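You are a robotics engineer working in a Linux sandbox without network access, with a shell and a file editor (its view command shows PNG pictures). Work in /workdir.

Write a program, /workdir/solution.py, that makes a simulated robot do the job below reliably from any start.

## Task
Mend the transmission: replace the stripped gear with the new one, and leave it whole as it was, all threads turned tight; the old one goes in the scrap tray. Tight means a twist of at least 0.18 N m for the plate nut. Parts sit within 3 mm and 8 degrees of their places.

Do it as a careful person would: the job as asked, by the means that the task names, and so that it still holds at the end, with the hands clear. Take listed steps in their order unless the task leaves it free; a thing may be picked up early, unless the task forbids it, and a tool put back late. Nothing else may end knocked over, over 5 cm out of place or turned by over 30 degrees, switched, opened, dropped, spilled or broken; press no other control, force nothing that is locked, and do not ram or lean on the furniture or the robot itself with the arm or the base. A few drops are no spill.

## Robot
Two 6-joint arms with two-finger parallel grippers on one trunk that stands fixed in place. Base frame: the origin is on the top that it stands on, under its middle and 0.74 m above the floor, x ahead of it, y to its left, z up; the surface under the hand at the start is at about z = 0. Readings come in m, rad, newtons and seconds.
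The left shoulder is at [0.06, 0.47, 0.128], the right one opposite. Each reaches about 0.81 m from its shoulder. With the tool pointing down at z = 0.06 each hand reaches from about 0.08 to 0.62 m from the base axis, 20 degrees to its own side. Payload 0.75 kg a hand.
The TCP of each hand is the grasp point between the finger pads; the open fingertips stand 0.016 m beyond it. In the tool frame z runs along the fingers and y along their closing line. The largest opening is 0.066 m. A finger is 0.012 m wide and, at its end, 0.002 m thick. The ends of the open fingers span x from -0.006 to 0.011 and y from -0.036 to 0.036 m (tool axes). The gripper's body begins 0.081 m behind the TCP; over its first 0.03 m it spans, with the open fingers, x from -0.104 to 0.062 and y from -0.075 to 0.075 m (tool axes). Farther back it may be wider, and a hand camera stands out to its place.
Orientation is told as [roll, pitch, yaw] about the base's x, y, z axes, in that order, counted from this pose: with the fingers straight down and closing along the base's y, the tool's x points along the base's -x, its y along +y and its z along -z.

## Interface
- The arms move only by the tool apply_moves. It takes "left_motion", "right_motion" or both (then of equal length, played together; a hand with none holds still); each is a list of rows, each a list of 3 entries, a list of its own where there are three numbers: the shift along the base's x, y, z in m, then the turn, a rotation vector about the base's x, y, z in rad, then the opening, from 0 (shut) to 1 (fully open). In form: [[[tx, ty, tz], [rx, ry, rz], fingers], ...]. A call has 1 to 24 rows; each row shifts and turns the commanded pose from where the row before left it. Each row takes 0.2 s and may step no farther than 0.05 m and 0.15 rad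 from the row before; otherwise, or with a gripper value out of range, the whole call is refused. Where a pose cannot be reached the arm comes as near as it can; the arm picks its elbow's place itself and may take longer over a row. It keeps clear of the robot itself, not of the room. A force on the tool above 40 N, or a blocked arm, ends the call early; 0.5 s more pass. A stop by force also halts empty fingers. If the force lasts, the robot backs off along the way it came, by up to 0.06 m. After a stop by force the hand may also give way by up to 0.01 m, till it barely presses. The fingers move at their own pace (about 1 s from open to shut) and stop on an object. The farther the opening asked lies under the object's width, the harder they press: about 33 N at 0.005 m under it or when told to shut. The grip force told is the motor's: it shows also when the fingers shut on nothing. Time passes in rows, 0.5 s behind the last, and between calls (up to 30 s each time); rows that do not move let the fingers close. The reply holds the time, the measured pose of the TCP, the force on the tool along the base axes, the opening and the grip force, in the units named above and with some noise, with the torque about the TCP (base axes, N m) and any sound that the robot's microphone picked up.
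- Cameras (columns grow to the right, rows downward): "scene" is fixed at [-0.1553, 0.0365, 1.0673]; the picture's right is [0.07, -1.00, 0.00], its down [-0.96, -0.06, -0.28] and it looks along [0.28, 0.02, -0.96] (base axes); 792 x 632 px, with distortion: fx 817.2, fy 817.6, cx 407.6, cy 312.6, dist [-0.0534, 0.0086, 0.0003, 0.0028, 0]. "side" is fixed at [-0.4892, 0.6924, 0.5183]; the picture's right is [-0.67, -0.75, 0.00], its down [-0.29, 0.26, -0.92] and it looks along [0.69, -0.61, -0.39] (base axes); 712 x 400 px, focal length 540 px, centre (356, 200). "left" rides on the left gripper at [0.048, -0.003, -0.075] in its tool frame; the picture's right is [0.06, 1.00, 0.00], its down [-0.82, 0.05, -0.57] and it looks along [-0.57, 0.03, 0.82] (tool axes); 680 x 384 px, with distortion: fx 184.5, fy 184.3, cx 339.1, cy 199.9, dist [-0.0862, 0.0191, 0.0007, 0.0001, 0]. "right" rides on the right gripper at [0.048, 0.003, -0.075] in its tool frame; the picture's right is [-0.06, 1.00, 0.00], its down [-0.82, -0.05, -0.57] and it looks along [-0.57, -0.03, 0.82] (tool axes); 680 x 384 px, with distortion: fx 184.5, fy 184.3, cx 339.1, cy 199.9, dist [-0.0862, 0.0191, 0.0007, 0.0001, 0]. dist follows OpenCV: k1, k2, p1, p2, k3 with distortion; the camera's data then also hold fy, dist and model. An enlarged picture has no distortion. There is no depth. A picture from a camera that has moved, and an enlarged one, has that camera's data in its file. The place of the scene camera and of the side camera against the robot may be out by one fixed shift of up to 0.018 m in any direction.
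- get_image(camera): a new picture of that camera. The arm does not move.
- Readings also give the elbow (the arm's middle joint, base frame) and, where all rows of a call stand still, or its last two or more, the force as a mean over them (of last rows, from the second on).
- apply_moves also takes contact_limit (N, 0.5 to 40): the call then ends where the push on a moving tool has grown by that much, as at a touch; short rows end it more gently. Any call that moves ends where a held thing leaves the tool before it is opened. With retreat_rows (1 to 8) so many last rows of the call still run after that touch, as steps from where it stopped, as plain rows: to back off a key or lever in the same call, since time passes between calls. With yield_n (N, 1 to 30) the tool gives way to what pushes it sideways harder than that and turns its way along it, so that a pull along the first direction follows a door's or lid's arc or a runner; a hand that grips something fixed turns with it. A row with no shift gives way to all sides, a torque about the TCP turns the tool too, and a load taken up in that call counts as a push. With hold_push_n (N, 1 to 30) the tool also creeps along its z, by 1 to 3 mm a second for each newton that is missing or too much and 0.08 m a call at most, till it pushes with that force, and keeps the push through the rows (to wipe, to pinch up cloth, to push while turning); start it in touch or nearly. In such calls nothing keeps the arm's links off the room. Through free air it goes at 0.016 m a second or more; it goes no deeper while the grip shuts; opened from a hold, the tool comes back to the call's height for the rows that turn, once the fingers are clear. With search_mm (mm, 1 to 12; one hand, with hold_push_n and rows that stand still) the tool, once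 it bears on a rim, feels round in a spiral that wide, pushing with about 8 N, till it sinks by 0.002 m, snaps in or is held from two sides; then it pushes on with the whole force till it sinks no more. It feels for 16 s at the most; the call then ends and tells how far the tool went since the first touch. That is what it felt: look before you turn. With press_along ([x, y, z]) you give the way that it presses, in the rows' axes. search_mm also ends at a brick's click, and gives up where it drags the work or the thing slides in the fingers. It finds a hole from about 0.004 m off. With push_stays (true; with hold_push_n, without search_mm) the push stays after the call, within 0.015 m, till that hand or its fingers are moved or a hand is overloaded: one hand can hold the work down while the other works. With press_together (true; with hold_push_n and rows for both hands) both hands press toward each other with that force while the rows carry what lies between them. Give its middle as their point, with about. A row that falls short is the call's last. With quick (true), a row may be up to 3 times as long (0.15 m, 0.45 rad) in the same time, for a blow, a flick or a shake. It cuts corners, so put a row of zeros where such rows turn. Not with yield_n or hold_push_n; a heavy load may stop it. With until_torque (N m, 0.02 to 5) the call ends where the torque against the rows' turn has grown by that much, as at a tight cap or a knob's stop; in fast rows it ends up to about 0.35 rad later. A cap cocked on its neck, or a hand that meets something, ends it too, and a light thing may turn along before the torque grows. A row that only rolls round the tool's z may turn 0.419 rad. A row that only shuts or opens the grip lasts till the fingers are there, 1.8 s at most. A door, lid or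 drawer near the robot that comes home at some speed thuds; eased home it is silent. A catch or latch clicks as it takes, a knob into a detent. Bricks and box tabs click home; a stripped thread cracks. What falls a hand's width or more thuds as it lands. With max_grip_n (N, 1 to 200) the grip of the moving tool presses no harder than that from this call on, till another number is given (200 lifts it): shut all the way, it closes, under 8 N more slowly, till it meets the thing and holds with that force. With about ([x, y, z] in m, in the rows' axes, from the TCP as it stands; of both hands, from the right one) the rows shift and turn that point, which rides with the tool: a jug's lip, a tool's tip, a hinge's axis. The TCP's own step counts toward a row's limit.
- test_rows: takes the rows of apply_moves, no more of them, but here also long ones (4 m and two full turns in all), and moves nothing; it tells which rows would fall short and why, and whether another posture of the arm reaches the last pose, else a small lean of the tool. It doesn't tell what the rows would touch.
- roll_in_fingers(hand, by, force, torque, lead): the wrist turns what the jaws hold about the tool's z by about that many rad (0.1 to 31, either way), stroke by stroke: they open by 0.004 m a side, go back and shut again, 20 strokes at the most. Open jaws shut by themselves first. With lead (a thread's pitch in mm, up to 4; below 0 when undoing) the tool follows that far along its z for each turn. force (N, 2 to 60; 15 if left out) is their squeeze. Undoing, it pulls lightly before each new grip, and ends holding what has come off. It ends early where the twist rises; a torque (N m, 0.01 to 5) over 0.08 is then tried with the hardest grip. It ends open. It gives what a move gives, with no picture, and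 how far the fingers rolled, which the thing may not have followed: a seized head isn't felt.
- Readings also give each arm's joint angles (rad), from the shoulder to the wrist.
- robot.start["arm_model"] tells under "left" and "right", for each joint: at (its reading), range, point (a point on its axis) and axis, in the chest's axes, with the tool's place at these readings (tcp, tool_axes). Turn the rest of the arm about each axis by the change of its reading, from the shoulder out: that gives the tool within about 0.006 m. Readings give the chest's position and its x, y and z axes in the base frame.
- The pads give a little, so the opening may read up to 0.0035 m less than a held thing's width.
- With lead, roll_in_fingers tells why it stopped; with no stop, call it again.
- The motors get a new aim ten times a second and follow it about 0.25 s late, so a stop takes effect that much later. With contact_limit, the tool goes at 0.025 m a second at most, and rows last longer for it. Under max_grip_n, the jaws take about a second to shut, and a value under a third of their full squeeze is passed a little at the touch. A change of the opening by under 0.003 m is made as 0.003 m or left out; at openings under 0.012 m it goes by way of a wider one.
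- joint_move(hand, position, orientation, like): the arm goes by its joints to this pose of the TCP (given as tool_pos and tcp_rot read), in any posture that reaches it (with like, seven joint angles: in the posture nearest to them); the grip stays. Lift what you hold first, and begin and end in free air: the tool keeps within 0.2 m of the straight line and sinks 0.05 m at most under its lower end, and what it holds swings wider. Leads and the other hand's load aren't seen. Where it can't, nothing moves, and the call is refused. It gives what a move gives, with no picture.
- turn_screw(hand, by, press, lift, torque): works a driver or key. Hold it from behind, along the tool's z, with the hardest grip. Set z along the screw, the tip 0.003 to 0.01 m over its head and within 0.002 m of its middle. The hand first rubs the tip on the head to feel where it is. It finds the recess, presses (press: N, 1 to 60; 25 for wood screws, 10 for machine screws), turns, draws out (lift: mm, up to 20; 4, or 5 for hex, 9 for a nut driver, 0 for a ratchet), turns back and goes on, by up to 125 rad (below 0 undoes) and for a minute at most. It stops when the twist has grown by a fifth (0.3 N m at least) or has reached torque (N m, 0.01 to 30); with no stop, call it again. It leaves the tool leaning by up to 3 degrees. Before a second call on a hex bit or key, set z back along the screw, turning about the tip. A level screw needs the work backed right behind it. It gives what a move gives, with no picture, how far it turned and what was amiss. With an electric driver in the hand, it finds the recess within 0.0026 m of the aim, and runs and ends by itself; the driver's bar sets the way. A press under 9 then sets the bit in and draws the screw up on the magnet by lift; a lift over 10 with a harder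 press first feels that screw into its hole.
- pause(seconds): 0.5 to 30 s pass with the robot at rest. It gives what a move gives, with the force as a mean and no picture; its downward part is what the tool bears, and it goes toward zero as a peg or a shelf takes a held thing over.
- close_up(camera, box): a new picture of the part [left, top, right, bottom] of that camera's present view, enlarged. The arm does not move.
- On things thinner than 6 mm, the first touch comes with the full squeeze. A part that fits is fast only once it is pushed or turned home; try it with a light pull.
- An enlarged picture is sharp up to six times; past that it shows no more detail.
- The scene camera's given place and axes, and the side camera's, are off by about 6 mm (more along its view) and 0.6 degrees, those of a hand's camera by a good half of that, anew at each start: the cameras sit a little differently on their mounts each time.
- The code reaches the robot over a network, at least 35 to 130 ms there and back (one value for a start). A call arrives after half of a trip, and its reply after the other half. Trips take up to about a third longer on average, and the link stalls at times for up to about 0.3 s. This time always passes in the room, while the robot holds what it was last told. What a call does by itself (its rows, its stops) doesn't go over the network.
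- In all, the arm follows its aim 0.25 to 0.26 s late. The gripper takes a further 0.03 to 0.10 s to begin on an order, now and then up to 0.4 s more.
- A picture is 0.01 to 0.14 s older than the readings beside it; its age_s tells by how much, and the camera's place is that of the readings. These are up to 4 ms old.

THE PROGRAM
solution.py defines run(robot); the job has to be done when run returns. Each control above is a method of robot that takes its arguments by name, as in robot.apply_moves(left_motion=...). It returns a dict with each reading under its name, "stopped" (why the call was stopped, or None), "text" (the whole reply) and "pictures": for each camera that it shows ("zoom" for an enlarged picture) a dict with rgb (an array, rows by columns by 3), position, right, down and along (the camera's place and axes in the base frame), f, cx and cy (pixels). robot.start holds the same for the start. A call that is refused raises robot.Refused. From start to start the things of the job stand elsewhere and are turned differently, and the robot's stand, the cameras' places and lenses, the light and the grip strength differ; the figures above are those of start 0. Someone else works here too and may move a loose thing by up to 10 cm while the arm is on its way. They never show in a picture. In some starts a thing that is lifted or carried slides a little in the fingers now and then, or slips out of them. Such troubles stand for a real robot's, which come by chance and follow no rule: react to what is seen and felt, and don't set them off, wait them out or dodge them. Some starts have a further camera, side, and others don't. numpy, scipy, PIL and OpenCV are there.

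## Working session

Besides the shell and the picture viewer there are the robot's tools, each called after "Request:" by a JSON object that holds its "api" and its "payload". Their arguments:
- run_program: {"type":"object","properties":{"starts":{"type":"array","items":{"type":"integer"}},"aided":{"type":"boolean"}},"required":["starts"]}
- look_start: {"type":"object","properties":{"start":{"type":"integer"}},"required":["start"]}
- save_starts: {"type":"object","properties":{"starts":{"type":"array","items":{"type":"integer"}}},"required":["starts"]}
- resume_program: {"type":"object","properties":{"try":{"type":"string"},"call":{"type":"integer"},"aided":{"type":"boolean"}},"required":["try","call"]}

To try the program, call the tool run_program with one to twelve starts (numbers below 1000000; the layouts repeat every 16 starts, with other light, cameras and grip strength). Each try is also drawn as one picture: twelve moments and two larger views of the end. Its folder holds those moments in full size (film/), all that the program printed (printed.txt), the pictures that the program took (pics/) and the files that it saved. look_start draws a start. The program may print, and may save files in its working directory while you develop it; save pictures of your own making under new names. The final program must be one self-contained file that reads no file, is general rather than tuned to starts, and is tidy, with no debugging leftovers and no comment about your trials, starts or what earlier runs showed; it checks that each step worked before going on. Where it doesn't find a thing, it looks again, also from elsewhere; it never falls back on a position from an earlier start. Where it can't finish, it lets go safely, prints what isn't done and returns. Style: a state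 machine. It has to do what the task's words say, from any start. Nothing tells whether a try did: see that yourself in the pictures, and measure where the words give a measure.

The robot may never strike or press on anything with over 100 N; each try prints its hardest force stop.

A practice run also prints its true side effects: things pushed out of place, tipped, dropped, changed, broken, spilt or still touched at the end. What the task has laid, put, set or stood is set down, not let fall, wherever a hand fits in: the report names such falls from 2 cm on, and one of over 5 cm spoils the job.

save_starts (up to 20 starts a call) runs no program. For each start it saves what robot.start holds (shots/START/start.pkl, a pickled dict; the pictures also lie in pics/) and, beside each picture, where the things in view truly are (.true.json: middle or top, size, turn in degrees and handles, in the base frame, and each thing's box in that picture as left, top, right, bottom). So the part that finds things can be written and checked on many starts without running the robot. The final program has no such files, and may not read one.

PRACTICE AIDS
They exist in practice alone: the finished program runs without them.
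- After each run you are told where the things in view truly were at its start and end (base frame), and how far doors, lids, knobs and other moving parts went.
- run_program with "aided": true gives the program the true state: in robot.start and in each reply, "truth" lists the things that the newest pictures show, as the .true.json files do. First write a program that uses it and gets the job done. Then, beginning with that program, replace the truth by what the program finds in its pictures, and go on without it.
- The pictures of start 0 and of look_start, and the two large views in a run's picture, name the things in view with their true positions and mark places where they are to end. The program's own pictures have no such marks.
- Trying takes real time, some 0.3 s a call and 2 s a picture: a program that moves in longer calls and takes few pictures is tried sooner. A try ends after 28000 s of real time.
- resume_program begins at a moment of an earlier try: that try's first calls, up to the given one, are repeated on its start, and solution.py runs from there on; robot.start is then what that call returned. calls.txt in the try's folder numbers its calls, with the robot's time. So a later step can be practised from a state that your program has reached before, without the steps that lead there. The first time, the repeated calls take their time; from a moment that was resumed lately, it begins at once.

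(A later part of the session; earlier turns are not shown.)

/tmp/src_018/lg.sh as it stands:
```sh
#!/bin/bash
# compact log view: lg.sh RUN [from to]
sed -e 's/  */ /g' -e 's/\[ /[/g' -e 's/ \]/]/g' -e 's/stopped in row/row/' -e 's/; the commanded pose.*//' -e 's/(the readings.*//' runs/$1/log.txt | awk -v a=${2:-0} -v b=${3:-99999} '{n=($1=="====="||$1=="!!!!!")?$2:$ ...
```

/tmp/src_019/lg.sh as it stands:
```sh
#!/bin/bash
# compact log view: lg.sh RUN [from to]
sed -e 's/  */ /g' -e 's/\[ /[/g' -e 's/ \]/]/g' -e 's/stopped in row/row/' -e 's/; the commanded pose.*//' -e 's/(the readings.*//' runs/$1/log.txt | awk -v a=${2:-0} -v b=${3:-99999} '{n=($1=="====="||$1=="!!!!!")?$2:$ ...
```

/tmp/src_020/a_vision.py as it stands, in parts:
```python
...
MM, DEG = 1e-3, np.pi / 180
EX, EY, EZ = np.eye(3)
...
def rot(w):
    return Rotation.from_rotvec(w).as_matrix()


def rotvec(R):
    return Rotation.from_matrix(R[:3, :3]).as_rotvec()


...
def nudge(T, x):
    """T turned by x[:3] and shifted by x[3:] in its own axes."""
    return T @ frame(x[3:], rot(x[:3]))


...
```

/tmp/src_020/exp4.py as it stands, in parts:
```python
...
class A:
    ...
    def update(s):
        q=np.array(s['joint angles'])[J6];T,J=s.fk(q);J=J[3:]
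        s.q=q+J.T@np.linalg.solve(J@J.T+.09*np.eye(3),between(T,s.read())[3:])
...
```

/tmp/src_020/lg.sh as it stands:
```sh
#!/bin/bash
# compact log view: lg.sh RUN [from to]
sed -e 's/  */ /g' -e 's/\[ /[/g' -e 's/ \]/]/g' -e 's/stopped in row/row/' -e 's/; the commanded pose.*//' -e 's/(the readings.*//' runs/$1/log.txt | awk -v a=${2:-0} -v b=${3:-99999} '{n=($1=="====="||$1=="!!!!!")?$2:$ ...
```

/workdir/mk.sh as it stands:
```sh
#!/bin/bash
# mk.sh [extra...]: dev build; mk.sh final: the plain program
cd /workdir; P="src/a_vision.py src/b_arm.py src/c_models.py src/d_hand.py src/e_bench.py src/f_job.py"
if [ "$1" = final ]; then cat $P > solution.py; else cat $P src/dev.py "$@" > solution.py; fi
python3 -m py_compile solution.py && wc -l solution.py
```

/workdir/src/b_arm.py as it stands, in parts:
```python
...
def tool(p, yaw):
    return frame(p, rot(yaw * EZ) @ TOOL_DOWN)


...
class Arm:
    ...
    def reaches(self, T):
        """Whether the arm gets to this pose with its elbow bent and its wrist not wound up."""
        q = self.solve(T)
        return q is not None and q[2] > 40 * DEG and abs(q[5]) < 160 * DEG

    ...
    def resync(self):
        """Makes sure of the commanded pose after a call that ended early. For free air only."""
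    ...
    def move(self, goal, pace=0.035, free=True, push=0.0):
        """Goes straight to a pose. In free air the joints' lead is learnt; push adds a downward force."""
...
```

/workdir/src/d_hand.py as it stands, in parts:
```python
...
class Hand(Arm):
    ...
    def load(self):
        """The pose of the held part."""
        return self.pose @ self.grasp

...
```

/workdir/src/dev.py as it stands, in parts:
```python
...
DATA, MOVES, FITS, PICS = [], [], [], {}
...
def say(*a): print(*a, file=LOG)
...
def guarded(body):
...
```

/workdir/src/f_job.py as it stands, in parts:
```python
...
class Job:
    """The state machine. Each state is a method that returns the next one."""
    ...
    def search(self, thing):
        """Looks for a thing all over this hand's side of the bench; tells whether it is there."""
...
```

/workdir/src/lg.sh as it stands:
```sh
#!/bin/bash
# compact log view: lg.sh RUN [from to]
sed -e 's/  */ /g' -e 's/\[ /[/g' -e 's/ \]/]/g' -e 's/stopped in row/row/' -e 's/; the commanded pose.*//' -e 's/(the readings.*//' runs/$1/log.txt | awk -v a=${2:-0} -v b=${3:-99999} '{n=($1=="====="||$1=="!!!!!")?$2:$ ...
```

```bash
cd /workdir; python3 src/stats.py 021 | cut -c1-200; grep -n '!!!!!' runs/021_start108/log.txt | head -1;  n=$(grep '!!!!!' runs/021_start108/log.txt | head -1 | awk '{print $2}'); src/lg.sh 021_start108 $((n-8)) $((n+6)) 210; echo;  n=$(grep '!!!!!' runs/021_start109/log.txt | head -1 | awk '{print $2}'); src/lg.sh 021_start109 $((n-6)) $((n+6)) 420
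```

```text
021_start100 peak 25 settles 110 fit(j/b):  | tight 9:0.36 11:0.38 | proud -0.7 -0.2 -0.6 0.1 0.2 -0.0 -0.9 0.4 0.3
021_start101 peak 27 settles 121 fit(j/b):  | tight 9:0.39 11:0.39 | proud -0.4 -0.6 -0.3 0.5 0.4 -0.5 -0.3 -1.0 0.3
021_start102 peak 25 settles 87 fit(j/b):  | tight 9:0.38 11:0.36 | proud -0.2 -0.4 -0.5 0.3 0.1 0.2 -0.6 0.0 -0.3
021_start103 peak 27 settles 112 fit(j/b):  | tight 9:0.37 11:0.40 | proud -0.1 -0.4 -1.0 0.4 0.2 -0.1 -0.4 0.1 -0.1
021_start104 peak 27 settles 104 fit(j/b): ker:4/3 | tight 9:0.37 11:0.39 | proud -0.5 -0.4 -0.9 0.4 0.2 -0.3 -0.3 0.2 0.2
      240 lift_off  row 3 (right hand): the held thing left
      268 park  row 3 (right hand): the held thing left the
      319 lift_off  row 3 (right hand): the held thing left
      592 pick_up the left nut is not where it lay
021_start105 peak 29 settles 117 fit(j/b): ker:1/0 | tight 9:0.38 11:0.37 | proud -0.4 -0.3 -0.7 0.6 0.1 -0.7 -0.9 0.7 0.2
021_start106 peak 23 settles 109 fit(j/b):  | tight 9:0.36 11:0.42 | proud -0.5 -0.4 -0.4 -0.1 0.2 -0.4 -0.7 0.8 -0.5
021_start107 peak 27 settles 108 fit(j/b):  | tight 9:0.38 11:0.36 | proud -0.2 -0.0 -0.5 0.2 -0.3 -0.5 -0.2 0.4 -0.6
021_start108 peak 23 settles 39 fit(j/b):  | tight  | proud 
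      349 park  row 2 (left hand): the held thing left the t
      386 find the pinion is not to be seen
      421 find the pinion is not to be seen
      456 find the pinion is not to be seen
      491 find the pinion is not to be seen
      526 find the pinion is not to be seen
021_start109 peak 23 settles 49 fit(j/b):  | tight  | proud 
      401 pick_up the left arm was stopped: out of reach
      410 pick_up the left arm was stopped: out of reach
      419 pick_up the left arm was stopped: out of reach
      428 pick_up the left arm was stopped: out of reach
      437 pick_up the left arm was stopped: out of reach
      446 pick_up the left arm was stopped: out of reach
021_start110 peak 28 settles 125 fit(j/b):  | tight 9:0.40 11:0.36 | proud -0.1 -0.6 -0.6 0.4 0.1 -0.9 -1.1 0.6 0.3
      233 park  row 6 (right hand): the held thing left the
      349 park  row 1 (left hand): the held thing left the t
      464 pick_up the output gear is not where it lay
021_start111 peak 27 settles 142 fit(j/b): rit:1/1 | tight 9:0.36 11:0.36 | proud -0.2 -0.3 -0.6 0.2 0.5 0.1 -0.0 0.6 -0.1
      206 park  row 5 (right hand): the held thing left the
394:!!!!! 349 park the left arm was stopped: stopped in row 2 (left hand): the held thing left the tool; the commanded pose is now the measured one
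341 l set_fingers<shut_on<grip_on_rig t476 [138.9 71.3 109.3] [0.1 -0. -88.8] lag [2.2 -2.3 9.7] F [-0.5, -0.6, 0.5] Mz -0.03 w 0.0285 32.8 
===== 341 lift_off pinion
342 l lift_off t478 [139. 71.3 119.5] [0.1 0.1 -88.8] load [139. 71.9 92.9] [0. -0.2 91.5] lag [2.3 -3. 17.7] F [0.0, -1.1, -6.2] Mz 0.02 w 0.0285 32.8 
343 l lift_off t479 [138.6 71.9 128.9] [0.1 0. -88.8] load [138.7 72.4 102.4] [0. -0.1 91.5] lag [2.7 -3.1 18.4] F [0.7, -1.3, -4.0] Mz 0.04 w 0.0285 32.7 
344 l lift_off t480 [138.3 71.7 138.7] [0.1 -0.1 -88.8] load [138.4 72.1 112.2] [-0. 0.1 91.6] lag [2.7 -2.6 18.1] F [0.4, -1.6, -5.4] Mz 0.02 w 0.0285 32.8 
345 l lift_off t481 [138.8 71. 149.6] [0.1 -0.1 -88.8] load [138.8 71.5 123.1] [0. 0.1 91.5] lag [2.8 -1.5 17.] F [0.2, -0.4, -4.1] Mz -0.02 w 0.0285 33.5 
346 l lift_off t482 [138.7 71.7 155.1] [0.1 -0.1 -88.8] load [138.7 72.2 128.6] [0. 0. 91.5] lag [2.3 -2. 17.2] F [0.2, -1.4, -4.5] Mz -0.01 w 0.0285 32.4 
===== 346 check_grasp pinion
347 sight_held pinion True share 0.93 n 84 strain 0.1 fits 1 1.5s grasp [0.2 -0. 26.8] [0.1 0. -179.7] change [-0. 0.1 -0.1 -0.3 0. -0.3]
===== 347 park pinion
348 l rise<travel<park t483 [139.3 72.8 188.8] [-0. -0.1 -88.8] load [139.3 73. 162.] [0.1 0.1 91.5] lag [0.8 -1.2 18.2] F [0.0, -1.9, -4.2] Mz 0.01 w 0.0285 33.1 
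349 l travel<park t485 [140.2 114.9 191.2] [0. -0.3 -89.3] load [140.2 115. 164.4] [0.1 0.3 91.] lag [3.3 106.1 7.1] F [-0.5, -0.4, -0.4] Mz 0.01 w 0.0 25.7 ['row 2 (left hand): the held thing left the tool
!!!!! 349 park the left arm was stopped: row 2 (left hand): the held thing left the tool
===== 349 recover pinion
350 l set_fingers<recover t486 [140.2 114.9 191.2] [0. -0.3 -89.3] load [140.2 115. 164.4] [0.1 0.3 91.] lag [1.9 -1.4 9.6] F [-0.1, 0.5, -0.1] Mz -0.02 w 0.0 26.2 
351 l set_fingers<let_go<recover t488 [140.2 114.9 191.1] [0. -0.3 -89.3] load [140.2 115. 164.3] [0.1 0.3 91.] lag [1.9 -1.4 9.6] F [-0.3, -0.2, 0.2] Mz 0.02 w 0.0129 0.1 
352 l resync<rise<recover t489 [140.2 115. 191.2] [0. -0.3 -89.3] lag [1.9 -1.5 9.6] F [-0.8, 2.6, -1.6] Mz 0.02 w 0.0129 0.0 
===== 352 choose pinion
===== 352 find pinion
353 l travel<search<find t490 [140.6 114.2 228.9] [-0. 0.3 -90.1] lag [0.4 -1.1 5.] F [-1.3, 5.1, -4.0] Mz 0.02 w 0.0659 0.1 
355 sight_lying pinion False share 0.17 n 17 strain 0.3 fits 1 1.4s moved [0. 0. 0.] [0. 0. 0.]

395 l travel<pick_up t526 [60.2 314.1 190.4] [-0. 0.1 -90.] lag [1.6 -0.2 1.7] F [0.0, -3.9, 2.2] Mz -0.03 w 0.066 0.2 
396 l pick_up t528 [59.7 314.8 72.2] [0.1 0.5 -89.9] lag [2.1 -0.9 0.1] F [0.6, 0.4, 2.7] Mz 0.04 w 0.066 0.1 
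397 sight_lying new gear True share 1.00 n 258 strain 0.1 fits 1 1.1s moved [0.1 -0. 0.] [-0. -0. 0.] at [60.6 316.2 0.] 29.0 off [1. 1.1 0.]
398 l pick_up t529 [60. 317. 38.2] [-0. 0.1 -89.7] lag [2.4 -1.1 -1.] F [-0.9, -0.2, 3.3] Mz -0.03 w 0.066 0.1 
399 sight_lying new gear True share 1.00 n 257 strain 0.1 fits 1 1.4s moved [-0. 0.1 -0.] [0.01 0.02 -0.01] at [60.7 316.5 0.] 29.0 off [0.1 0.3 0.]
400 l pick_up t530 [60.8 316.5 22.8] [0.3 0.1 -89.8] lag [2.5 -0.5 0.2] F [0.7, -0.6, 2.9] Mz 0.04 w 0.066 0.0 
401 l settle<pick_up t531 [60.2 316.2 21.7] [0.3 0.1 -89.9] lag [2.2 -0.2 -3.9] F [0.7, 0.8, 3.7] Mz 0.04 w 0.066 0.1 ["left hand out of reach, approached as far as the arm can: row 1 (row 1: the arm would meet the robot's body; short by 0.004 m and 0.0 rad)"]
!!!!! 401 pick_up the left arm was stopped: out of reach
===== 401 recover new gear
402 l rise<recover t533 [59.2 319.6 188.9] [-0.4 -0.2 -90.6] lag [2.8 -6.1 8.4] F [0.4, -0.7, -3.3] Mz 0.0 w 0.066 0.1 
403 l resync<rise<recover t534 [58.9 319.5 189.5] [-0.4 -0.2 -90.6] lag [3. -6. 7.9] F [0.2, 0.9, -0.3] Mz 0.0 w 0.066 0.0 
===== 403 choose new gear
===== 403 pick_up new gear
404 l travel<pick_up t535 [60.7 316.9 189.] [0.2 0.4 -90.] lag [0.4 -4.6 4.7] F [0.8, 2.9, -2.8] Mz 0.01 w 0.066 0.0 
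405 l pick_up t537 [60.6 316.8 71.7] [-0. 0. -90.3] lag [-0.6 -1. 0.6] F [-0.4, -0.4, 3.2] Mz -0.01 w 0.066 0.1 
406 sight_lying new gear True share 1.00 n 258 strain 0.1 fits 1 1.1s moved [0. 0. 0.1] [0. 0.01 -0.] at [60.7 316.1 0.] 29.0 off [-0. -0.4 0.]
407 l pick_up t538 [61.5 315.7 37.7] [0.1 0.2 -89.8] lag [-0.8 0. -0.1] F [0.3, -1.0, 1.9] Mz 0.05 w 0.066 0.1 
```

View /workdir/runs/021_start108/film.png

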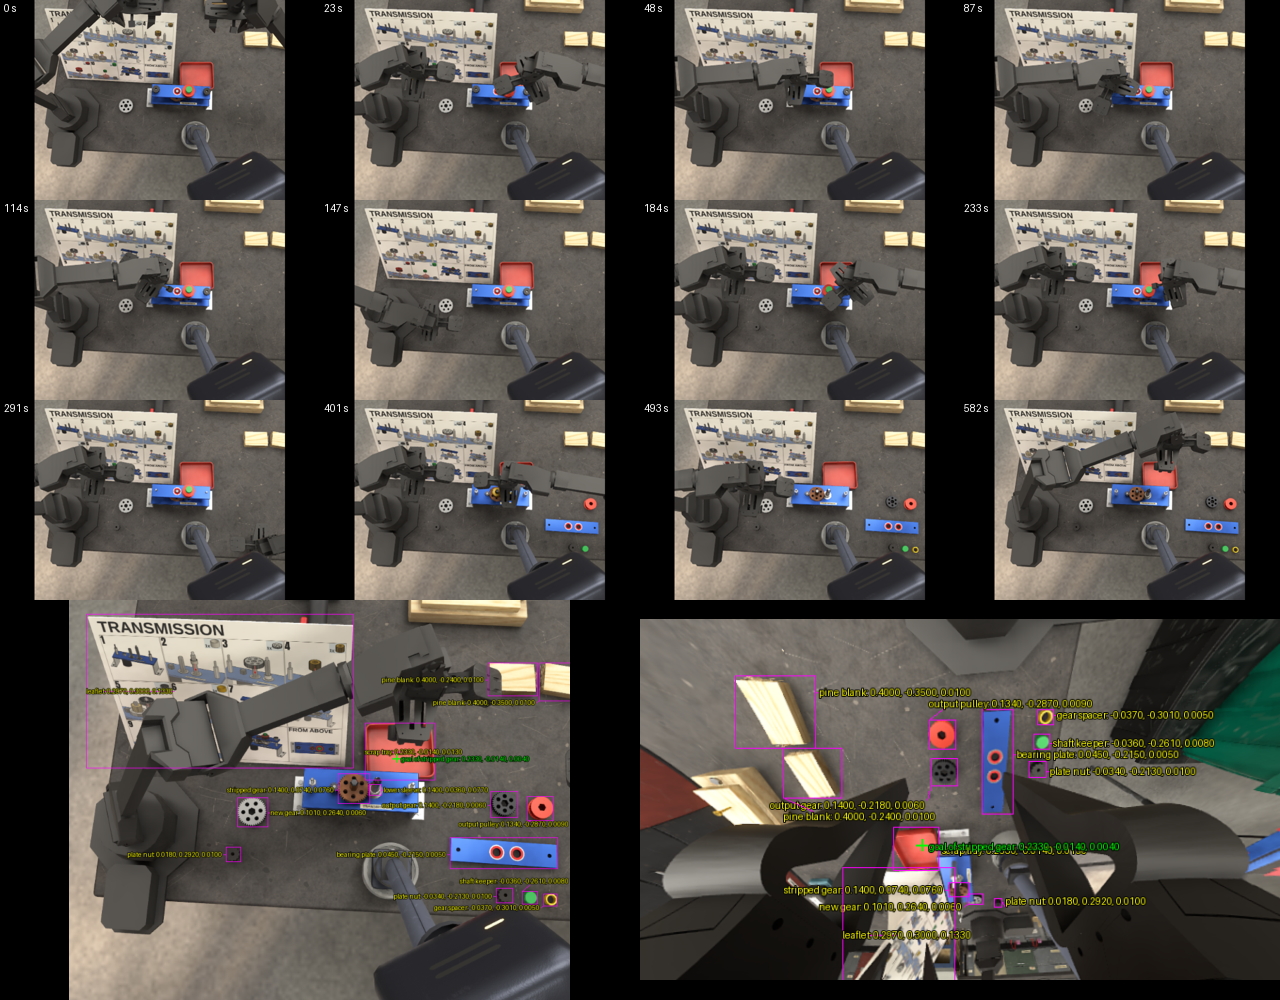

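```bash
cd /workdir; grep -l test_rows src/*.py src/old/* runs/*/calls.txt 2>/dev/null | head; grep -h -A12 '===== .* pick_up new gear' runs/021_start104/log.txt | grep 'shut_on' | cut -c1-150; for r in 104:268 110:233 110:349 111:206; do s=${r%:*}; n=${r#*:}; src/lg.sh 021_start$s $((n-1)) $((n+7)) 170 | grep -v 'recover\|=====' | head -7; echo; done; cat src/exp_base.py | head -20
```

```text
src/exp4.py
src/exp5.py
src/old/exp4.py
src/old/exp5.py
runs/003_start5/calls.txt
runs/008_start1/calls.txt
runs/008_start2/calls.txt
runs/009_start1/calls.txt
runs/010_start1/calls.txt
runs/011_start1/calls.txt
432 l set_fingers<shut_on<pick_up t567 [ 65.3 324.1  18.4] [ -0.   -0.1 -90.1] lag [ 1.2 -3.8  4.5] F [-0.9, 2.3, -0.8] Mz -0.02 w 0.0518 33.1 
267 r travel<park t382 [138.7 -219.7 191.4] [0. -0.3 90.] load [138.7 -219.5 172.7] [0.6 0.3 0.1] lag [1.2 -1.1 5.3] F [0.7, 4.8, -0.4] Mz 0.02 w 0.0436 32.5 
268 r travel<park t384 [65. -220. 189.9] [-0.2 -0.1 89.8] load [65.1 -219.9 171.2] [0.4 0. -0.1] lag [0.1 4.4 4.2] F [0.8, -0.6, -0.4] Mz 0.02 w 0.0 26.3 ['heard: thud', 
!!!!! 268 park the right arm was stopped: row 3 (right hand): the held thing left the tool
272 r travel<search<find t389 [65.7 -219.9 228.5] [-0.3 0.1 90.] lag [-0.2 0.7 9.5] F [-0.1, 0.4, -1.9] Mz 0.01 w 0.0659 0.1 
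274 sight_lying plate True share 0.94 n 266 strain 0.7 fits 1 1.3s moved [-0.1 -0. 0.5] [-0.02 -0.03 0.01] at [65.8 -220.1 0.] -0.8 off [-0.4 -0.3 0.]
275 r travel<grip_on_rig t391 [139.5 -220.3 191.] [0.2 0.1 89.9] lag [1.1 1.7 -0.8] F [0.6, 0.1, 2.6] Mz 0.02 w 0.0356 0.1 

232 r travel<park t336 [139.5 -221.4 192.4] [0.1 -0. 90.1] load [139.4 -222.4 160.5] [0.3 2.5 89.8] lag [0.5 0.5 4.7] F [1.0, 3.8, 0.5] Mz 0.02 w 0.0406 33.0 
233 r travel<park t338 [-22.8 -189.5 190.1] [-0.2 0.2 89.7] load [-22.9 -190.7 158.2] [0. 2.7 89.5] lag [-2.1 6. 5.8] F [-0.7, 1.6, 1.2] Mz -0.02 w 0.0 25.7 ['heard: thud
!!!!! 233 park the right arm was stopped: row 6 (right hand): the held thing left the tool
237 r travel<search<find t342 [-22.5 -192.4 230.2] [-0. -0. 89.8] lag [-0.9 2.4 10.1] F [-0.2, 1.7, -2.7] Mz 0.0 w 0.0659 0.0 
239 sight_lying pulley True share 0.92 n 90 strain 0.6 fits 1 0.8s moved [-0. 0.1 -0.1] [-0.01 -0.01 0.01] at [-38.2 -193.6 0.] 89.7 off [-0.4 0.1 0.]
240 r travel<grip_on_rig t344 [141.1 -217.2 188.8] [0.2 0.3 90.2] lag [-0.7 -0.8 0.1] F [-0.4, 0.2, 2.8] Mz 0.01 w 0.0599 0.1 

348 sight_held pinion False share 0.09 n 8 strain 1.4 fits 9 1.2s grasp [-0.4 0.1 24.7] [-0.2 0.3 -179.9] change [0. 0. 0. 0. 0. 0.]
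349 l set_down<park t464 [-3.4 241.4 56.4] [-0.1 0.3 -90.3] load [-3.4 241.1 31.7] [-0.1 0. 89.8] lag [-4.5 0.6 -20.7] F [-0.1, -0.9, 2.5] Mz 0.02 w 0.0 25.8 ['row 1 (lef
!!!!! 349 park the left arm was stopped: row 1 (left hand): the held thing left the tool
354 l travel<search<find t471 [-4. 240. 228.3] [0.1 0.4 -90.3] lag [-0.7 -1.6 5.] F [-0.1, 3.2, -2.6] Mz -0.03 w 0.066 0.1 
356 sight_lying pinion True share 0.99 n 125 strain 0.0 fits 1 1.0s moved [-0. 0. 0.] [0.01 0.01 -0.01] at [-4.7 241.7 0.] 89.7 off [-0.4 -0.4 0.]

205 r travel<park t306 [112.4 -179.7 189.5] [0. -0.1 179.7] load [112.1 -179.6 170.5] [-0.3 -0.6 179.6] lag [-0.2 -0. 4.4] F [-0.5, -3.8, -1.7] Mz -0.01 w 0.0208 32.2 
206 r set_down<park t308 [114.5 -182.3 100.4] [0.2 0.5 179.9] load [114.4 -182.3 81.4] [-0. -0. 179.8] lag [1.1 -2.3 -48.1] F [0.0, -0.1, 1.3] Mz -0.04 w 0.0 23.9 ['heard
!!!!! 206 park the right arm was stopped: row 5 (right hand): the held thing left the tool
211 r travel<search<find t315 [115.7 -182.4 231.4] [-0.2 -0.2 90.1] lag [-0.4 0.9 9.4] F [1.0, -0.5, -3.6] Mz -0.02 w 0.066 0.0 
213 sight_lying keeper True share 0.99 n 67 strain 0.6 fits 1 1.0s moved [0.1 -0.1 0.3] [0. 0.03 -0.] at [113.4 -180.9 0.] 179.8 off [-0. 0.4 0.]

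import numpy as np, pickle, time, os
from scipy.spatial.transform import Rotation as Rot
R0=np.diag([-1.,1,-1])
def tool_R(rpy): return Rot.from_euler('xyz',rpy).as_matrix()@R0
def proj(c,p):
    d=np.array(p)-c['position']
    return c['cx']+c['f']*(d@c['right'])/(d@c['along']), c['cy']+c['f']*(d@c['down'])/(d@c['along'])
LOG=[]
class Arm:
    def __init__(s,robot,side):
        s.r=robot;s.side=side;s.o=robot.start
        s.p=np.array(s.o[side+'_tool_pos']);s.R=tool_R(s.o[side+'_tcp_rot']);s.g=1.0
    def rows(s,p,R,g,step=0.03,rstep=0.14,still=0):
        d=np.array(p)-s.p;w=Rot.from_matrix(R@s.R.T).as_rotvec()
        n=int(max(1,np.ceil(np.linalg.norm(d)/step),np.ceil(np.linalg.norm(w)/rstep)))
        return [[list(d/n),list(w/n),g]]*n+[[[0,0,0],[0,0,0],g]]*still
    def go(s,p=None,rpy=None,g=None,step=0.03,still=0,**k):
        p=s.p if p is None else np.array(p,float);R=s.R if rpy is None else tool_R(rpy);g=s.g if g is None else g
        rows=s.rows(p,R,g,step,still=still)
        while rows:
```

```bash
cd /workdir; cat > /tmp/mv.py <<'EOF'
import re,glob
for f in sorted(glob.glob('/workdir/runs/019*/log.txt')+glob.glob('/workdir/runs/02*/log.txt')):
    last={}
    for l in open(f):
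        m=re.search(r'sight_lying (.*?) True.* at \[\s*(\S+)\s+(\S+).*?\] (\S+) off',l)
        if m:
            p=(float(m[2]),float(m[3]),float(m[4]))
            q=last.get(m[1])
            if q and ((p[0]-q[0])**2+(p[1]-q[1])**2)**.5>8: print(f.split('/')[-2],l.split()[0],m[1],q,'->',p,'d %.0f'%(((p[0]-q[0])**2+(p[1]-q[1])**2)**.5))
            last[m[1]]=p
EOF
python3 /tmp/mv.py; grep -n -B2 -A6 test_rows src/exp5.py | head -40; grep -h test_rows runs/009_start1/calls.txt | head -3 | cut -c1-400
```

```text
019_start12 379 scrap tray (221.2, -16.7, -86.0) -> (235.7, 0.1, 3.8) d 22
019_start14 550 plate (65.0, -217.9, 0.1) -> (35.9, -169.7, -1.7) d 56
019_start7 392 new gear (114.6, 305.3, -10.0) -> (75.3, 235.8, -12.9) d 80
020_start17 527 spacer (-26.3, -330.4, 135.3) -> (20.4, -273.3, 135.3) d 74
020_start18 526 spacer (-26.7, -327.1, 134.5) -> (-36.2, -238.0, 134.5) d 90
020_start20 420 new gear (74.0, 307.8, 21.8) -> (60.0, 305.8, 25.8) d 14
020_start31 710 right nut (145.9, -309.6, -94.5) -> (113.2, -259.0, -94.6) d 60
020_start44 397 scrap tray (221.4, -17.1, -85.9) -> (236.0, -1.6, 4.1) d 21
020_start44 460 pinion (19.1, 224.1, 89.7) -> (44.8, 181.2, 90.1) d 50
021_start101 386 scrap tray (236.6, -215.8, 92.3) -> (246.7, -207.3, 2.1) d 13
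021_start104 596 left nut (-25.3, 273.9, -148.6) -> (-34.7, 197.2, -149.5) d 77
021_start110 468 output gear (-20.2, -259.1, 89.9) -> (-2.7, -284.5, 88.4) d 31
68-def unscrew(h,name,y,yaw0,yaw1,park,parkyaw):
69-    P=reach(h,name,y,.125,.022,yaw0,.19);stroke=yaw1-yaw0;turned=0
70:    print(name,h.robot.test_rows(**{h.side+'_motion':[[[0,0,0],[0,0,stroke/12],.5]]*12})['text'])
71-    for i in range(16):
72-        h.set_fingers(0);q=h.q;z0=h.pose[2,3];n=int(stroke/.4)+1;sg=np.sign(h.axes[5,2])
73-        J=h.chain(q)[1];up=np.linalg.solve(J,np.r_[0,0,0,h.chain(q)[0][2,:3]])
74-        h.play([q+h.sag+np.r_[0,0,0,0,0,sg*stroke*k/n]+up*.001*stroke*k/n/6.28+.5*h.slack*np.sign(up)*[0,1,1,0,1,0] for k in range(1,n+1)]);turned+=stroke
75-        z1=h.pose[2,3];say('turned',turned,'rise',(z1-z0)*1e3)
76-        if turned>25:
29 23.4 s test_rows
186 198.5 s test_rows
```

```bash
cd /workdir; cat src/look.py; for s in 100 101 102 103 104 105 106 107 110 111; do echo $s $(python3 - <<EOF
import pickle
d=pickle.load(open('/workdir/runs/021_start$s/data.pkl','rb'))
print((d[-1]['rig'][:2,3]*1e3).round(1))
EOF
) $(grep 'sight_lying scrap' runs/021_start$s/log.txt | sed -e 's/  */ /g' | awk '{printf "%s:%s/%s ", $1,$5,$7; for(i=1;i<=NF;i++) if($i=="at"){s="";for(j=i+1;$j!="off";j++) s=s" "$j; printf "%s | ", s}}' | sed -e 's/ 0\. *\]/]/g'); done
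```

```text
exec(open('/workdir/src/off2.py').read())
D=loadD(sys.argv[1])
if len(sys.argv)==2: print([(d['n'],d['tag'],d.get('ok')) for d in D])
else:
    sel=[d for a in sys.argv[4:] for d in D if str(d['n'])==a]
    ims=[]
    for d in sel:
        v=View(d['pic'])
        if 'edges' in d:
            im=draw(v,d['pose'],d['edges'],d['good'] if d['good'] is not None and len(d['good'])==len(d['edges']) else None)
            c=np.unpackbits(d['covered'])[:v.covered.size].reshape(v.covered.shape);im[(c>0)&(cv2.erode(c,np.ones((3,3)))==0)]=(255,255,0)
        else: im=v.rgb
        ims.append(im)
    sheet_imgs(ims,['%s %s'%(d['n'],d['tag']) for d in sel],'/tmp/s.png',int(sys.argv[2]),int(sys.argv[3]) or None)
100 [141.7 59.4] 31:True/0.85 [ 227.3 -217.9] 1.4 | 373:True/1.00 [ 230. -220.] 1.5 | 375:True/1.00 [ 229.2 -219.9] 1.6 | 818:True/1.00 [ 231.2 -220.9] 1.4 |
101 [153.7 70.2] 31:True/0.61 [ 236.6 -215.8] 92.3 | 386:True/1.00 [ 246.7 -207.3] 2.1 | 388:True/0.98 [ 246.1 -207.3] 2.1 | 821:True/0.98 [ 241.4 -208.9] 2.1 |
102 [129. 54.9] 31:True/0.86 [ 212.8 -224.] 0.5 | 374:True/1.00 [ 215.4 -224.] 0.5 | 376:True/1.00 [ 214.6 -224.] 0.5 | 788:True/1.00 [ 214.9 -225.5] 0.4 |
103 [145.8 59.8] 31:True/0.94 [ 230.3 -218.3] 0.8 | 380:True/0.98 [ 234.3 -217.8] 0.7 | 382:True/0.96 [ 234.9 -218.3] 0.6 | 819:True/1.00 [ 235. -218.1] 0.6 |
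104 [145.7 60.6] 31:True/0.97 [ 241.4 -214.5] 2.4 | 409:True/1.00 [ 244.1 -215.1] 2.5 | 411:True/1.00 [ 243.6 -214.7] 2.5 | 863:True/0.99 [ 244.8 -215.9] 2.5 |
105 [154.3 62.5] 31:True/0.95 [ 237.3 -217.4] 0.4 | 381:True/1.00 [ 241.3 -215.8] 0.2 | 383:True/1.00 [ 241.5 -216.1] -0.1 | 815:True/1.00 [ 242. -217.2] 0.1 |
106 [146.2 61.7] 31:True/0.97 [ 228.8 -216.1] 0.8 | 378:True/1.00 [ 233.5 -217.2] 0.7 | 380:True/1.00 [ 232.9 -217.4] 0.8 | 804:True/1.00 [ 235.7 -217.3] 0.8 |
107 [128.5 55.9] 31:True/0.84 [ 206.8 -226.8] -1.3 | 377:True/0.95 [ 209.5 -225.3] -1.4 | 379:True/1.00 [ 209.7 -224.7] -1.3 | 819:True/1.00 [ 210.7 -225.6] -1.4 |
110 [136.4 53.5] 31:True/0.90 [ 223.6 -222.8] 1.8 | 377:True/1.00 [ 225.7 -225.5] 1.7 | 379:True/1.00 [ 225.1 -224.5] 1.9 | 836:True/1.00 [ 227.2 -225.8] 1.8 |
111 [137.3 64.5] 31:True/0.97 [ 223.7 -213.] 1.3 | 398:True/1.00 [ 229.5 -213.2] 1.4 | 400:True/1.00 [ 229. -213.3] 1.4 | 852:True/1.00 [ 230. -213.1] 1.3 |
```

```bash
cd /workdir; cat > src/exp7.py <<'EOF'
def body(robot):
    global JOB
    PICS.update(robot.start['pictures']); job = JOB = Job(robot)
    for hand in job.hands.values():
        hand.resync(); hand.move(tool([0.12, hand.outward * 0.3, 0.26], hand.facing))
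    first = True
    for hand in job.hands.values():
        for z in (0.014, 0.03):
          for d in (-45, 0, 45):
            for turn in (-120, -90, -45, 0, 45, 90, 120):
                u = rot(d * DEG * EZ) @ (-hand.outward * EY)
                Ts = [tool([*(hand.points[0, :2] + r * u[:2]), z], hand.facing + turn * DEG) for r in np.arange(0.23, 0.085, -0.01)]
                rows, c = [], hand.command
                for T in Ts:
                    rows.append([(T[:3, 3] - c[:3, 3]).tolist(), rotvec(T[:3, :3] @ c[:3, :3].T).tolist(), 1.0]); c = T
                o = robot.test_rows(**{hand.side + '_motion': rows})
                if first: say({k: v for k, v in o.items() if k != 'pictures'}); first = False
                say('TEST', hand.side, z, d, turn, [int(hand.reaches(T)) for T in Ts], repr(o['text'][:700]))
run = guarded(body)
EOF
./mk.sh src/exp7.py
```

```text
1780 solution.py
```

Request:
{"api": "run_program", "payload": {"starts": [109]}}

```text
start 109: the program ran to its end; ended at 12 s after 88 calls; force stops 0; side effects: none; picture: runs/022_start109/film.png
truly, at the start (base frame, m): lower sleeve middle [0.14, 0.036, 0.077], turned -90.0 degrees; new gear middle [0.066, 0.318, 0.006], turned 89.0 degrees; brass pinion middle [0.14, 0.074, 0.094], turned -90.0 degrees; output gear middle [0.14, 0.036, 0.09], turned -90.0 degrees; gear spacer middle [0.14, 0.036, 0.102], turned -90.0 degrees; bearing plate middle [0.14, 0.06, 0.112], turned -90.0 degrees; output pulley middle [0.14, 0.036, 0.126], turned -90.0 degrees; plate nut middle [0.14, 0.146, 0.127], turned -90.0 degrees; plate nut middle [0.14, -0.026, 0.127], turned -90.0 degrees; shaft keeper middle [0.14, 0.036, 0.144], turned -90.0 degrees; stripped gear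 middle [0.14, 0.074, 0.076], turned -90.0 degrees; scrap tray top [0.225, -0.22, 0.004], turned -90.0 degrees; leaflet middle [0.294, 0.337, 0.133], turned -87.0 degrees; pine blank middle [0.4, -0.35, 0.01], turned 83.0 degrees; driver chuck middle [0.45, 0.281, 0.028], turned to 0.0 degrees (shut 0.0, open 360.0); cordless driver middle [0.533, 0.187, 0.028], turned 90.0 degrees
truly, at the end (base frame, m): lower sleeve middle [0.14, 0.036, 0.077], turned -90.0 degrees; new gear middle [0.066, 0.318, 0.006], turned 89.0 degrees; brass pinion middle [0.14, 0.074, 0.094], turned -90.0 degrees; output gear middle [0.14, 0.036, 0.09], turned -90.0 degrees; gear spacer middle [0.14, 0.036, 0.102], turned -90.0 degrees; bearing plate middle [0.14, 0.06, 0.112], turned -90.0 degrees; output pulley middle [0.14, 0.036, 0.126], turned -90.0 degrees; plate nut middle [0.14, 0.146, 0.127], turned -90.0 degrees; plate nut middle [0.14, -0.026, 0.127], turned -90.0 degrees; shaft keeper middle [0.14, 0.036, 0.144], turned -90.0 degrees; stripped gear middle [0.14, 0.074, 0.076], turned -90.0 degrees; scrap tray top [0.225, -0.22, 0.004], turned -90.0 degrees; leaflet middle [0.294, 0.337, 0.133], turned -87.0 degrees; scrap tray middle [0.225, -0.22, 0.013], turned -90.0 degrees; pine blank middle [0.4, -0.24, 0.01], turned 91.0 degrees; pine blank middle [0.4, -0.35, 0.01], turned 83.0 degrees
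truly, parts that move: driver chuck turns from 0 (shut) to 360 (open) degrees: 0 at the start, 0 to 0 on the way, 0 at the end
calls 89 real 31 s
```

```bash
cd /workdir; grep -v '^TEST' runs/022_start109/log.txt | tail -1 | cut -c1-900; grep '^TEST' runs/022_start109/log.txt | head -4 | cut -c1-500; python3 - <<'EOF'
import re
for l in open('/workdir/runs/022_start109/log.txt'):
    if l.startswith('TEST'):
        w=l.split(); mine=eval(re.search(r'\[.*?\]',l)[0]); t=l[l.index(']')+2:]
        m=re.search(r'row (\d+): (.*?)[;)]',t)
        print(w[1][0],w[2],w[3],w[4],'mine',23-(mine.index(0) if 0 in mine else 15),'| first short',(24-int(m[1]),m[2][10:40]) if m else None)
EOF
```

```text
{'stopped': None, 'text': "left hand would fall short: row 6, 7, 8, 9, 10, 11, 12, 13, 14, 15 (row 6: the arm would meet the robot's body; short by 0.006 m and 0.0 rad; no clear posture reaches the last pose from here)", 'left hand would fall short': "row 6, 7, 8, 9, 10, 11, 12, 13, 14, 15 (row 6: the arm would meet the robot's body; short by 0.006 m and 0.0 rad; no clear posture reaches the last pose from here)"}
TEST left 0.014 -45 -120 [1, 1, 1, 1, 1, 1, 1, 1, 1, 1, 1, 1, 1, 1, 1] "left hand would fall short: row 6, 7, 8, 9, 10, 11, 12, 13, 14, 15 (row 6: the arm would meet the robot's body; short by 0.006 m and 0.0 rad; no clear posture reaches the last pose from here)"
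TEST left 0.014 -45 -90 [1, 1, 1, 1, 1, 1, 1, 1, 1, 1, 1, 1, 1, 1, 1] "left hand would fall short: row 5, 6, 7, 8, 9, 10, 11, 12, 13, 14, 15 (row 5: the arm would meet the robot's body; short by 0.013 m and 0.0 rad; no clear posture reaches the last pose from here)"
TEST left 0.014 -45 -45 [1, 1, 1, 1, 1, 1, 1, 1, 1, 1, 1, 1, 1, 1, 1] "left hand would fall short: row 6, 7, 8, 9, 10, 11, 12, 13, 14, 15 (row 6: the arm would meet the robot's body; short by 0.004 m and 0.0 rad; no clear posture reaches the last pose from here)"
TEST left 0.014 -45 0 [1, 1, 1, 1, 1, 1, 1, 1, 1, 1, 1, 1, 1, 1, 1] "left hand would fall short: row 7, 8, 9, 10, 11, 12, 13, 14, 15 (row 7: the arm would meet the robot's body; short by 0.004 m and 0.0 rad; no clear posture reaches the last pose from here)"
l 0.014 -45 -120 mine 8 | first short (18, "uld meet the robot's body")
l 0.014 -45 -90 mine 8 | first short (19, "uld meet the robot's body")
l 0.014 -45 -45 mine 8 | first short (18, "uld meet the robot's body")
l 0.014 -45 0 mine 8 | first short (17, "uld meet the robot's body")
l 0.014 -45 45 mine 8 | first short (18, "uld meet the robot's body")
l 0.014 -45 90 mine 8 | first short (19, "uld meet the robot's body")
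l 0.014 -45 120 mine 23 | first short (19, "uld meet the robot's body")
l 0.014 0 -120 mine 8 | first short (16, "uld meet the robot's body")
l 0.014 0 -90 mine 8 | first short (18, "uld meet the robot's body")
l 0.014 0 -45 mine 8 | first short (16, "uld meet the robot's body")
l 0.014 0 0 mine 8 | first short (16, "uld meet the robot's body")
l 0.014 0 45 mine 8 | first short (15, "uld meet the robot's body")
l 0.014 0 90 mine 8 | first short (18, "uld meet the robot's body")
l 0.014 0 120 mine 8 | first short (18, "uld meet the robot's body")
l 0.014 45 -120 mine 23 | first short (16, "uld meet the robot's body")
l 0.014 45 -90 mine 8 | first short (17, "uld meet the robot's body")
l 0.014 45 -45 mine 8 | first short (17, "uld meet the robot's body")
l 0.014 45 0 mine 8 | first short (16, "uld meet the robot's body")
l 0.014 45 45 mine 8 | first short (13, "uld meet the robot's body")
l 0.014 45 90 mine 8 | first short (17, "uld meet the robot's body")
l 0.014 45 120 mine 8 | first short (17, "uld meet the robot's body")
l 0.03 -45 -120 mine 8 | first short (17, "uld meet the robot's body")
l 0.03 -45 -90 mine 8 | first short (17, "uld meet the robot's body")
l 0.03 -45 -45 mine 8 | first short (17, "uld meet the robot's body")
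l 0.03 -45 0 mine 8 | first short (17, "uld meet the robot's body")
l 0.03 -45 45 mine 8 | first short (17, "uld meet the robot's body")
l 0.03 -45 90 mine 8 | first short (17, "uld meet the robot's body")
l 0.03 -45 120 mine 23 | first short (18, "uld meet the robot's body")
l 0.03 0 -120 mine 8 | first short (16, "uld meet the robot's body")
l 0.03 0 -90 mine 8 | first short (16, "uld meet the robot's body")
l 0.03 0 -45 mine 8 | first short (16, "uld meet the robot's body")
l 0.03 0 0 mine 8 | first short (13, "uld meet the robot's body")
l 0.03 0 45 mine 8 | first short (15, "uld meet the robot's body")
l 0.03 0 90 mine 8 | first short (16, "uld meet the robot's body")
l 0.03 0 120 mine 8 | first short (17, "uld meet the robot's body")
l 0.03 45 -120 mine 23 | first short (14, "uld meet the robot's body")
l 0.03 45 -90 mine 8 | first short (17, "uld meet the robot's body")
l 0.03 45 -45 mine 8 | first short (17, "uld meet the robot's body")
l 0.03 45 0 mine 8 | first short (16, "uld meet the robot's body")
l 0.03 45 45 mine 8 | first short (13, "uld meet the robot's body")
l 0.03 45 90 mine 8 | first short (17, "uld meet the robot's body")
l 0.03 45 120 mine 8 | first short (17, "uld meet the robot's body")
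r 0.014 -45 -120 mine 8 | first short (17, "uld meet the robot's body")
r 0.014 -45 -90 mine 8 | first short (17, "uld meet the robot's body")
r 0.014 -45 -45 mine 8 | first short (13, "uld meet the robot's body")
r 0.014 -45 0 mine 8 | first short (16, "uld meet the robot's body")
r 0.014 -45 45 mine 8 | first short (17, "uld meet the robot's body")
r 0.014 -45 90 mine 8 | first short (17, "uld meet the robot's body")
r 0.014 -45 120 mine 23 | first short (16, "uld meet the robot's body")
r 0.014 0 -120 mine 8 | first short (18, "uld meet the robot's body")
r 0.014 0 -90 mine 8 | first short (18, "uld meet the robot's body")
r 0.014 0 -45 mine 8 | first short (15, "uld meet the robot's body")
r 0.014 0 0 mine 8 | first short (16, "uld meet the robot's body")
r 0.014 0 45 mine 8 | first short (16, "uld meet the robot's body")
r 0.014 0 90 mine 8 | first short (18, "uld meet the robot's body")
r 0.014 0 120 mine 8 | first short (16, "uld meet the robot's body")
r 0.014 45 -120 mine 23 | first short (19, "uld meet the robot's body")
r 0.014 45 -90 mine 8 | first short (19, "uld meet the robot's body")
r 0.014 45 -45 mine 8 | first short (18, "uld meet the robot's body")
r 0.014 45 0 mine 8 | first short (17, "uld meet the robot's body")
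r 0.014 45 45 mine 8 | first short (18, "uld meet the robot's body")
r 0.014 45 90 mine 8 | first short (19, "uld meet the robot's body")
r 0.014 45 120 mine 8 | first short (18, "uld meet the robot's body")
r 0.03 -45 -120 mine 8 | first short (17, "uld meet the robot's body")
r 0.03 -45 -90 mine 8 | first short (17, "uld meet the robot's body")
r 0.03 -45 -45 mine 8 | first short (13, "uld meet the robot's body")
r 0.03 -45 0 mine 8 | first short (16, "uld meet the robot's body")
r 0.03 -45 45 mine 8 | first short (17, "uld meet the robot's body")
r 0.03 -45 90 mine 8 | first short (17, "uld meet the robot's body")
r 0.03 -45 120 mine 23 | first short (14, "uld meet the robot's body")
r 0.03 0 -120 mine 8 | first short (17, "uld meet the robot's body")
r 0.03 0 -90 mine 8 | first short (16, "uld meet the robot's body")
r 0.03 0 -45 mine 8 | first short (15, "uld meet the robot's body")
r 0.03 0 0 mine 8 | first short (13, "uld meet the robot's body")
r 0.03 0 45 mine 8 | first short (16, "uld meet the robot's body")
r 0.03 0 90 mine 8 | first short (16, "uld meet the robot's body")
r 0.03 0 120 mine 8 | first short (16, "uld meet the robot's body")
r 0.03 45 -120 mine 23 | first short (18, "uld meet the robot's body")
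r 0.03 45 -90 mine 8 | first short (17, "uld meet the robot's body")
r 0.03 45 -45 mine 8 | first short (17, "uld meet the robot's body")
r 0.03 45 0 mine 8 | first short (17, "uld meet the robot's body")
r 0.03 45 45 mine 8 | first short (18, "uld meet the robot's body")
r 0.03 45 90 mine 8 | first short (17, "uld meet the robot's body")
r 0.03 45 120 mine 8 | first short (17, "uld meet the robot's body")
```

```bash
cd /workdir; cat > src/exp7.py <<'EOF'
import re
def body(robot):
    global JOB
    PICS.update(robot.start['pictures']); job = JOB = Job(robot)
    hand = job.hands['left']
    hand.resync(); hand.move(tool([0.12, hand.outward * 0.3, 0.26], hand.facing))
    for r, opening in ((0.16, 1.0), (0.145, 1.0), (0.13, 1.0), (0.145, 0.55)):
        for d in (-25, 0, 25):
            out = []
            for lean in (-25, -12, 0, 12):
                for turn in (-60, -30, 0, 30, 60):
                    u = rot(d * DEG * EZ) @ (-hand.outward * EY)
                    zs = np.r_[0.1, np.arange(0.046, 0.001, -0.002)]
                    Ts = [nudge(tool([*(hand.points[0, :2] + r * u[:2]), z], hand.facing + (turn + d) * DEG), np.r_[0, lean * DEG, 0, 0, 0, 0]) for z in zs]
                    rows, c = [], hand.command
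                    for T in Ts:
                        rows.append([(T[:3, 3] - c[:3, 3]).tolist(), rotvec(T[:3, :3] @ c[:3, :3].T).tolist(), opening]); c = T
                    t = robot.test_rows(**{hand.side + '_motion': rows})['text']
                    m = re.search(r'row (\d+): (.*?)[;)]', t)
                    out.append('%3d%s' % (round(zs[int(m[1]) - 1] * 1e3), ' ' if 'body' in m[2] else '*') if m else '  - ')
                    if not m: last = t
                out.append('|')
            say('TEST', r, opening, '%3d' % d, ''.join(out))
    say(last)
run = guarded(body)
EOF
./mk.sh src/exp7.py
```

```text
1786 solution.py
```

Request:
{"api": "run_program", "payload": {"starts": [109]}}

```text
start 109: the program ran to its end; ended at 13 s after 242 calls; force stops 0; side effects: none; picture: runs/023_start109/film.png
truly, at the start (base frame, m): lower sleeve middle [0.14, 0.036, 0.077], turned -90.0 degrees; new gear middle [0.066, 0.318, 0.006], turned 89.0 degrees; brass pinion middle [0.14, 0.074, 0.094], turned -90.0 degrees; output gear middle [0.14, 0.036, 0.09], turned -90.0 degrees; gear spacer middle [0.14, 0.036, 0.102], turned -90.0 degrees; bearing plate middle [0.14, 0.06, 0.112], turned -90.0 degrees; output pulley middle [0.14, 0.036, 0.126], turned -90.0 degrees; plate nut middle [0.14, 0.146, 0.127], turned -90.0 degrees; plate nut middle [0.14, -0.026, 0.127], turned -90.0 degrees; shaft keeper middle [0.14, 0.036, 0.144], turned -90.0 degrees; stripped gear middle [0.14, 0.074, 0.076], turned -90.0 degrees; scrap tray top [0.225, -0.22, 0.004], turned -90.0 degrees; leaflet middle [0.294, 0.337, 0.133], turned -87.0 degrees; pine blank middle [0.4, -0.35, 0.01], turned 83.0 degrees; driver chuck middle [0.45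, 0.281, 0.028], turned to 0.0 degrees (shut 0.0, open 360.0); cordless driver middle [0.533, 0.187, 0.028], turned 90.0 degrees
truly, at the end (base frame, m): lower sleeve middle [0.14, 0.036, 0.077], turned -90.0 degrees; new gear middle [0.066, 0.318, 0.006], turned 89.0 degrees; brass pinion middle [0.14, 0.074, 0.094], turned -90.0 degrees; output gear middle [0.14, 0.036, 0.09], turned -90.0 degrees; gear spacer middle [0.14, 0.036, 0.102], turned -90.0 degrees; bearing plate middle [0.14, 0.06, 0.112], turned -90.0 degrees; output pulley middle [0.14, 0.036, 0.126], turned -90.0 degrees; plate nut middle [0.14, 0.146, 0.127], turned -90.0 degrees; plate nut middle [0.14, -0.026, 0.127], turned -90.0 degrees; shaft keeper middle [0.14, 0.036, 0.144], turned -90.0 degrees; stripped gear middle [0.14, 0.074, 0.076], turned -90.0 degrees; scrap tray top [0.225, -0.22, 0.004], turned -90.0 degrees; leaflet middle [0.294, 0.337, 0.133], turned -87.0 degrees; pine blank middle [0.4, -0.35, 0.01], turned 83.0 degrees; wood block middle [0.226, -0.7, 0.039], turned -125.0 degrees; parts bin middle [0.207, -0.675, 0.045], turned 145.0 degrees
truly, parts that move: driver chuck turns from 0 (shut) to 360 (open) degrees: 0 at the start, 0 to 0 on the way, 0 at the end
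calls 243 real 99 s
```

```bash
cd /workdir; tail -13 runs/023_start109/log.txt | cut -c1-300
```

```text
TEST 0.16 1.0 -25  46  46  46  46  46 | 46  46  26  46  46 | 46  14  14  10  46 | 46   -   -   -  46 |
TEST 0.16 1.0   0  46  46  46  46  46 | 46  46  28  28  46 | 46  40  14  10  46 | 46   -   -   -  38 |
TEST 0.16 1.0  25  46  46  46  46  46 | 46  42  26  46  46 | 44   8   8  36  46 | 28   -   -   -  46 |
TEST 0.145 1.0 -25 100  46  46  46 100 |100  46  26  46 100 |100  46  14  46 100 |100  34   4  34 100 |
TEST 0.145 1.0   0  46  46  46  46  46 |100  46  38  46  46 |100  46  14  40  46 |100  44   4   2  46 |
TEST 0.145 1.0  25  46  46  46  46  46 | 46  46  38  46  46 | 46  46  14  46  46 | 46   -   -  46  46 |
TEST 0.13 1.0 -25 100 100  46  46 100 |100 100  46 100 100 |100 100  36 100 100 |100 100   4 100 100 |
TEST 0.13 1.0   0 100 100  46  46 100 |100 100  46  46 100 |100 100  42  46 100 |100 100   4  46 100 |
TEST 0.13 1.0  25 100  46  46  46 100 |100  46  46 100 100 | 46  46  40 100  46 | 46  46   4  46  46 |
TEST 0.145 0.55 -25 100  46  46  46 100 |100  46  26  46 100 |100  46  14  46 100 |100  34   4  34 100 |
TEST 0.145 0.55   0  46  46  46  46  46 |100  46  38  46  46 |100  46  14  40  46 |100  44   4   2  46 |
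TEST 0.145 0.55  25  46  46  46  46  46 | 46  46  38  46  46 | 46  46  14  46  46 | 46   -   -  46  46 |
every row is in reach
```

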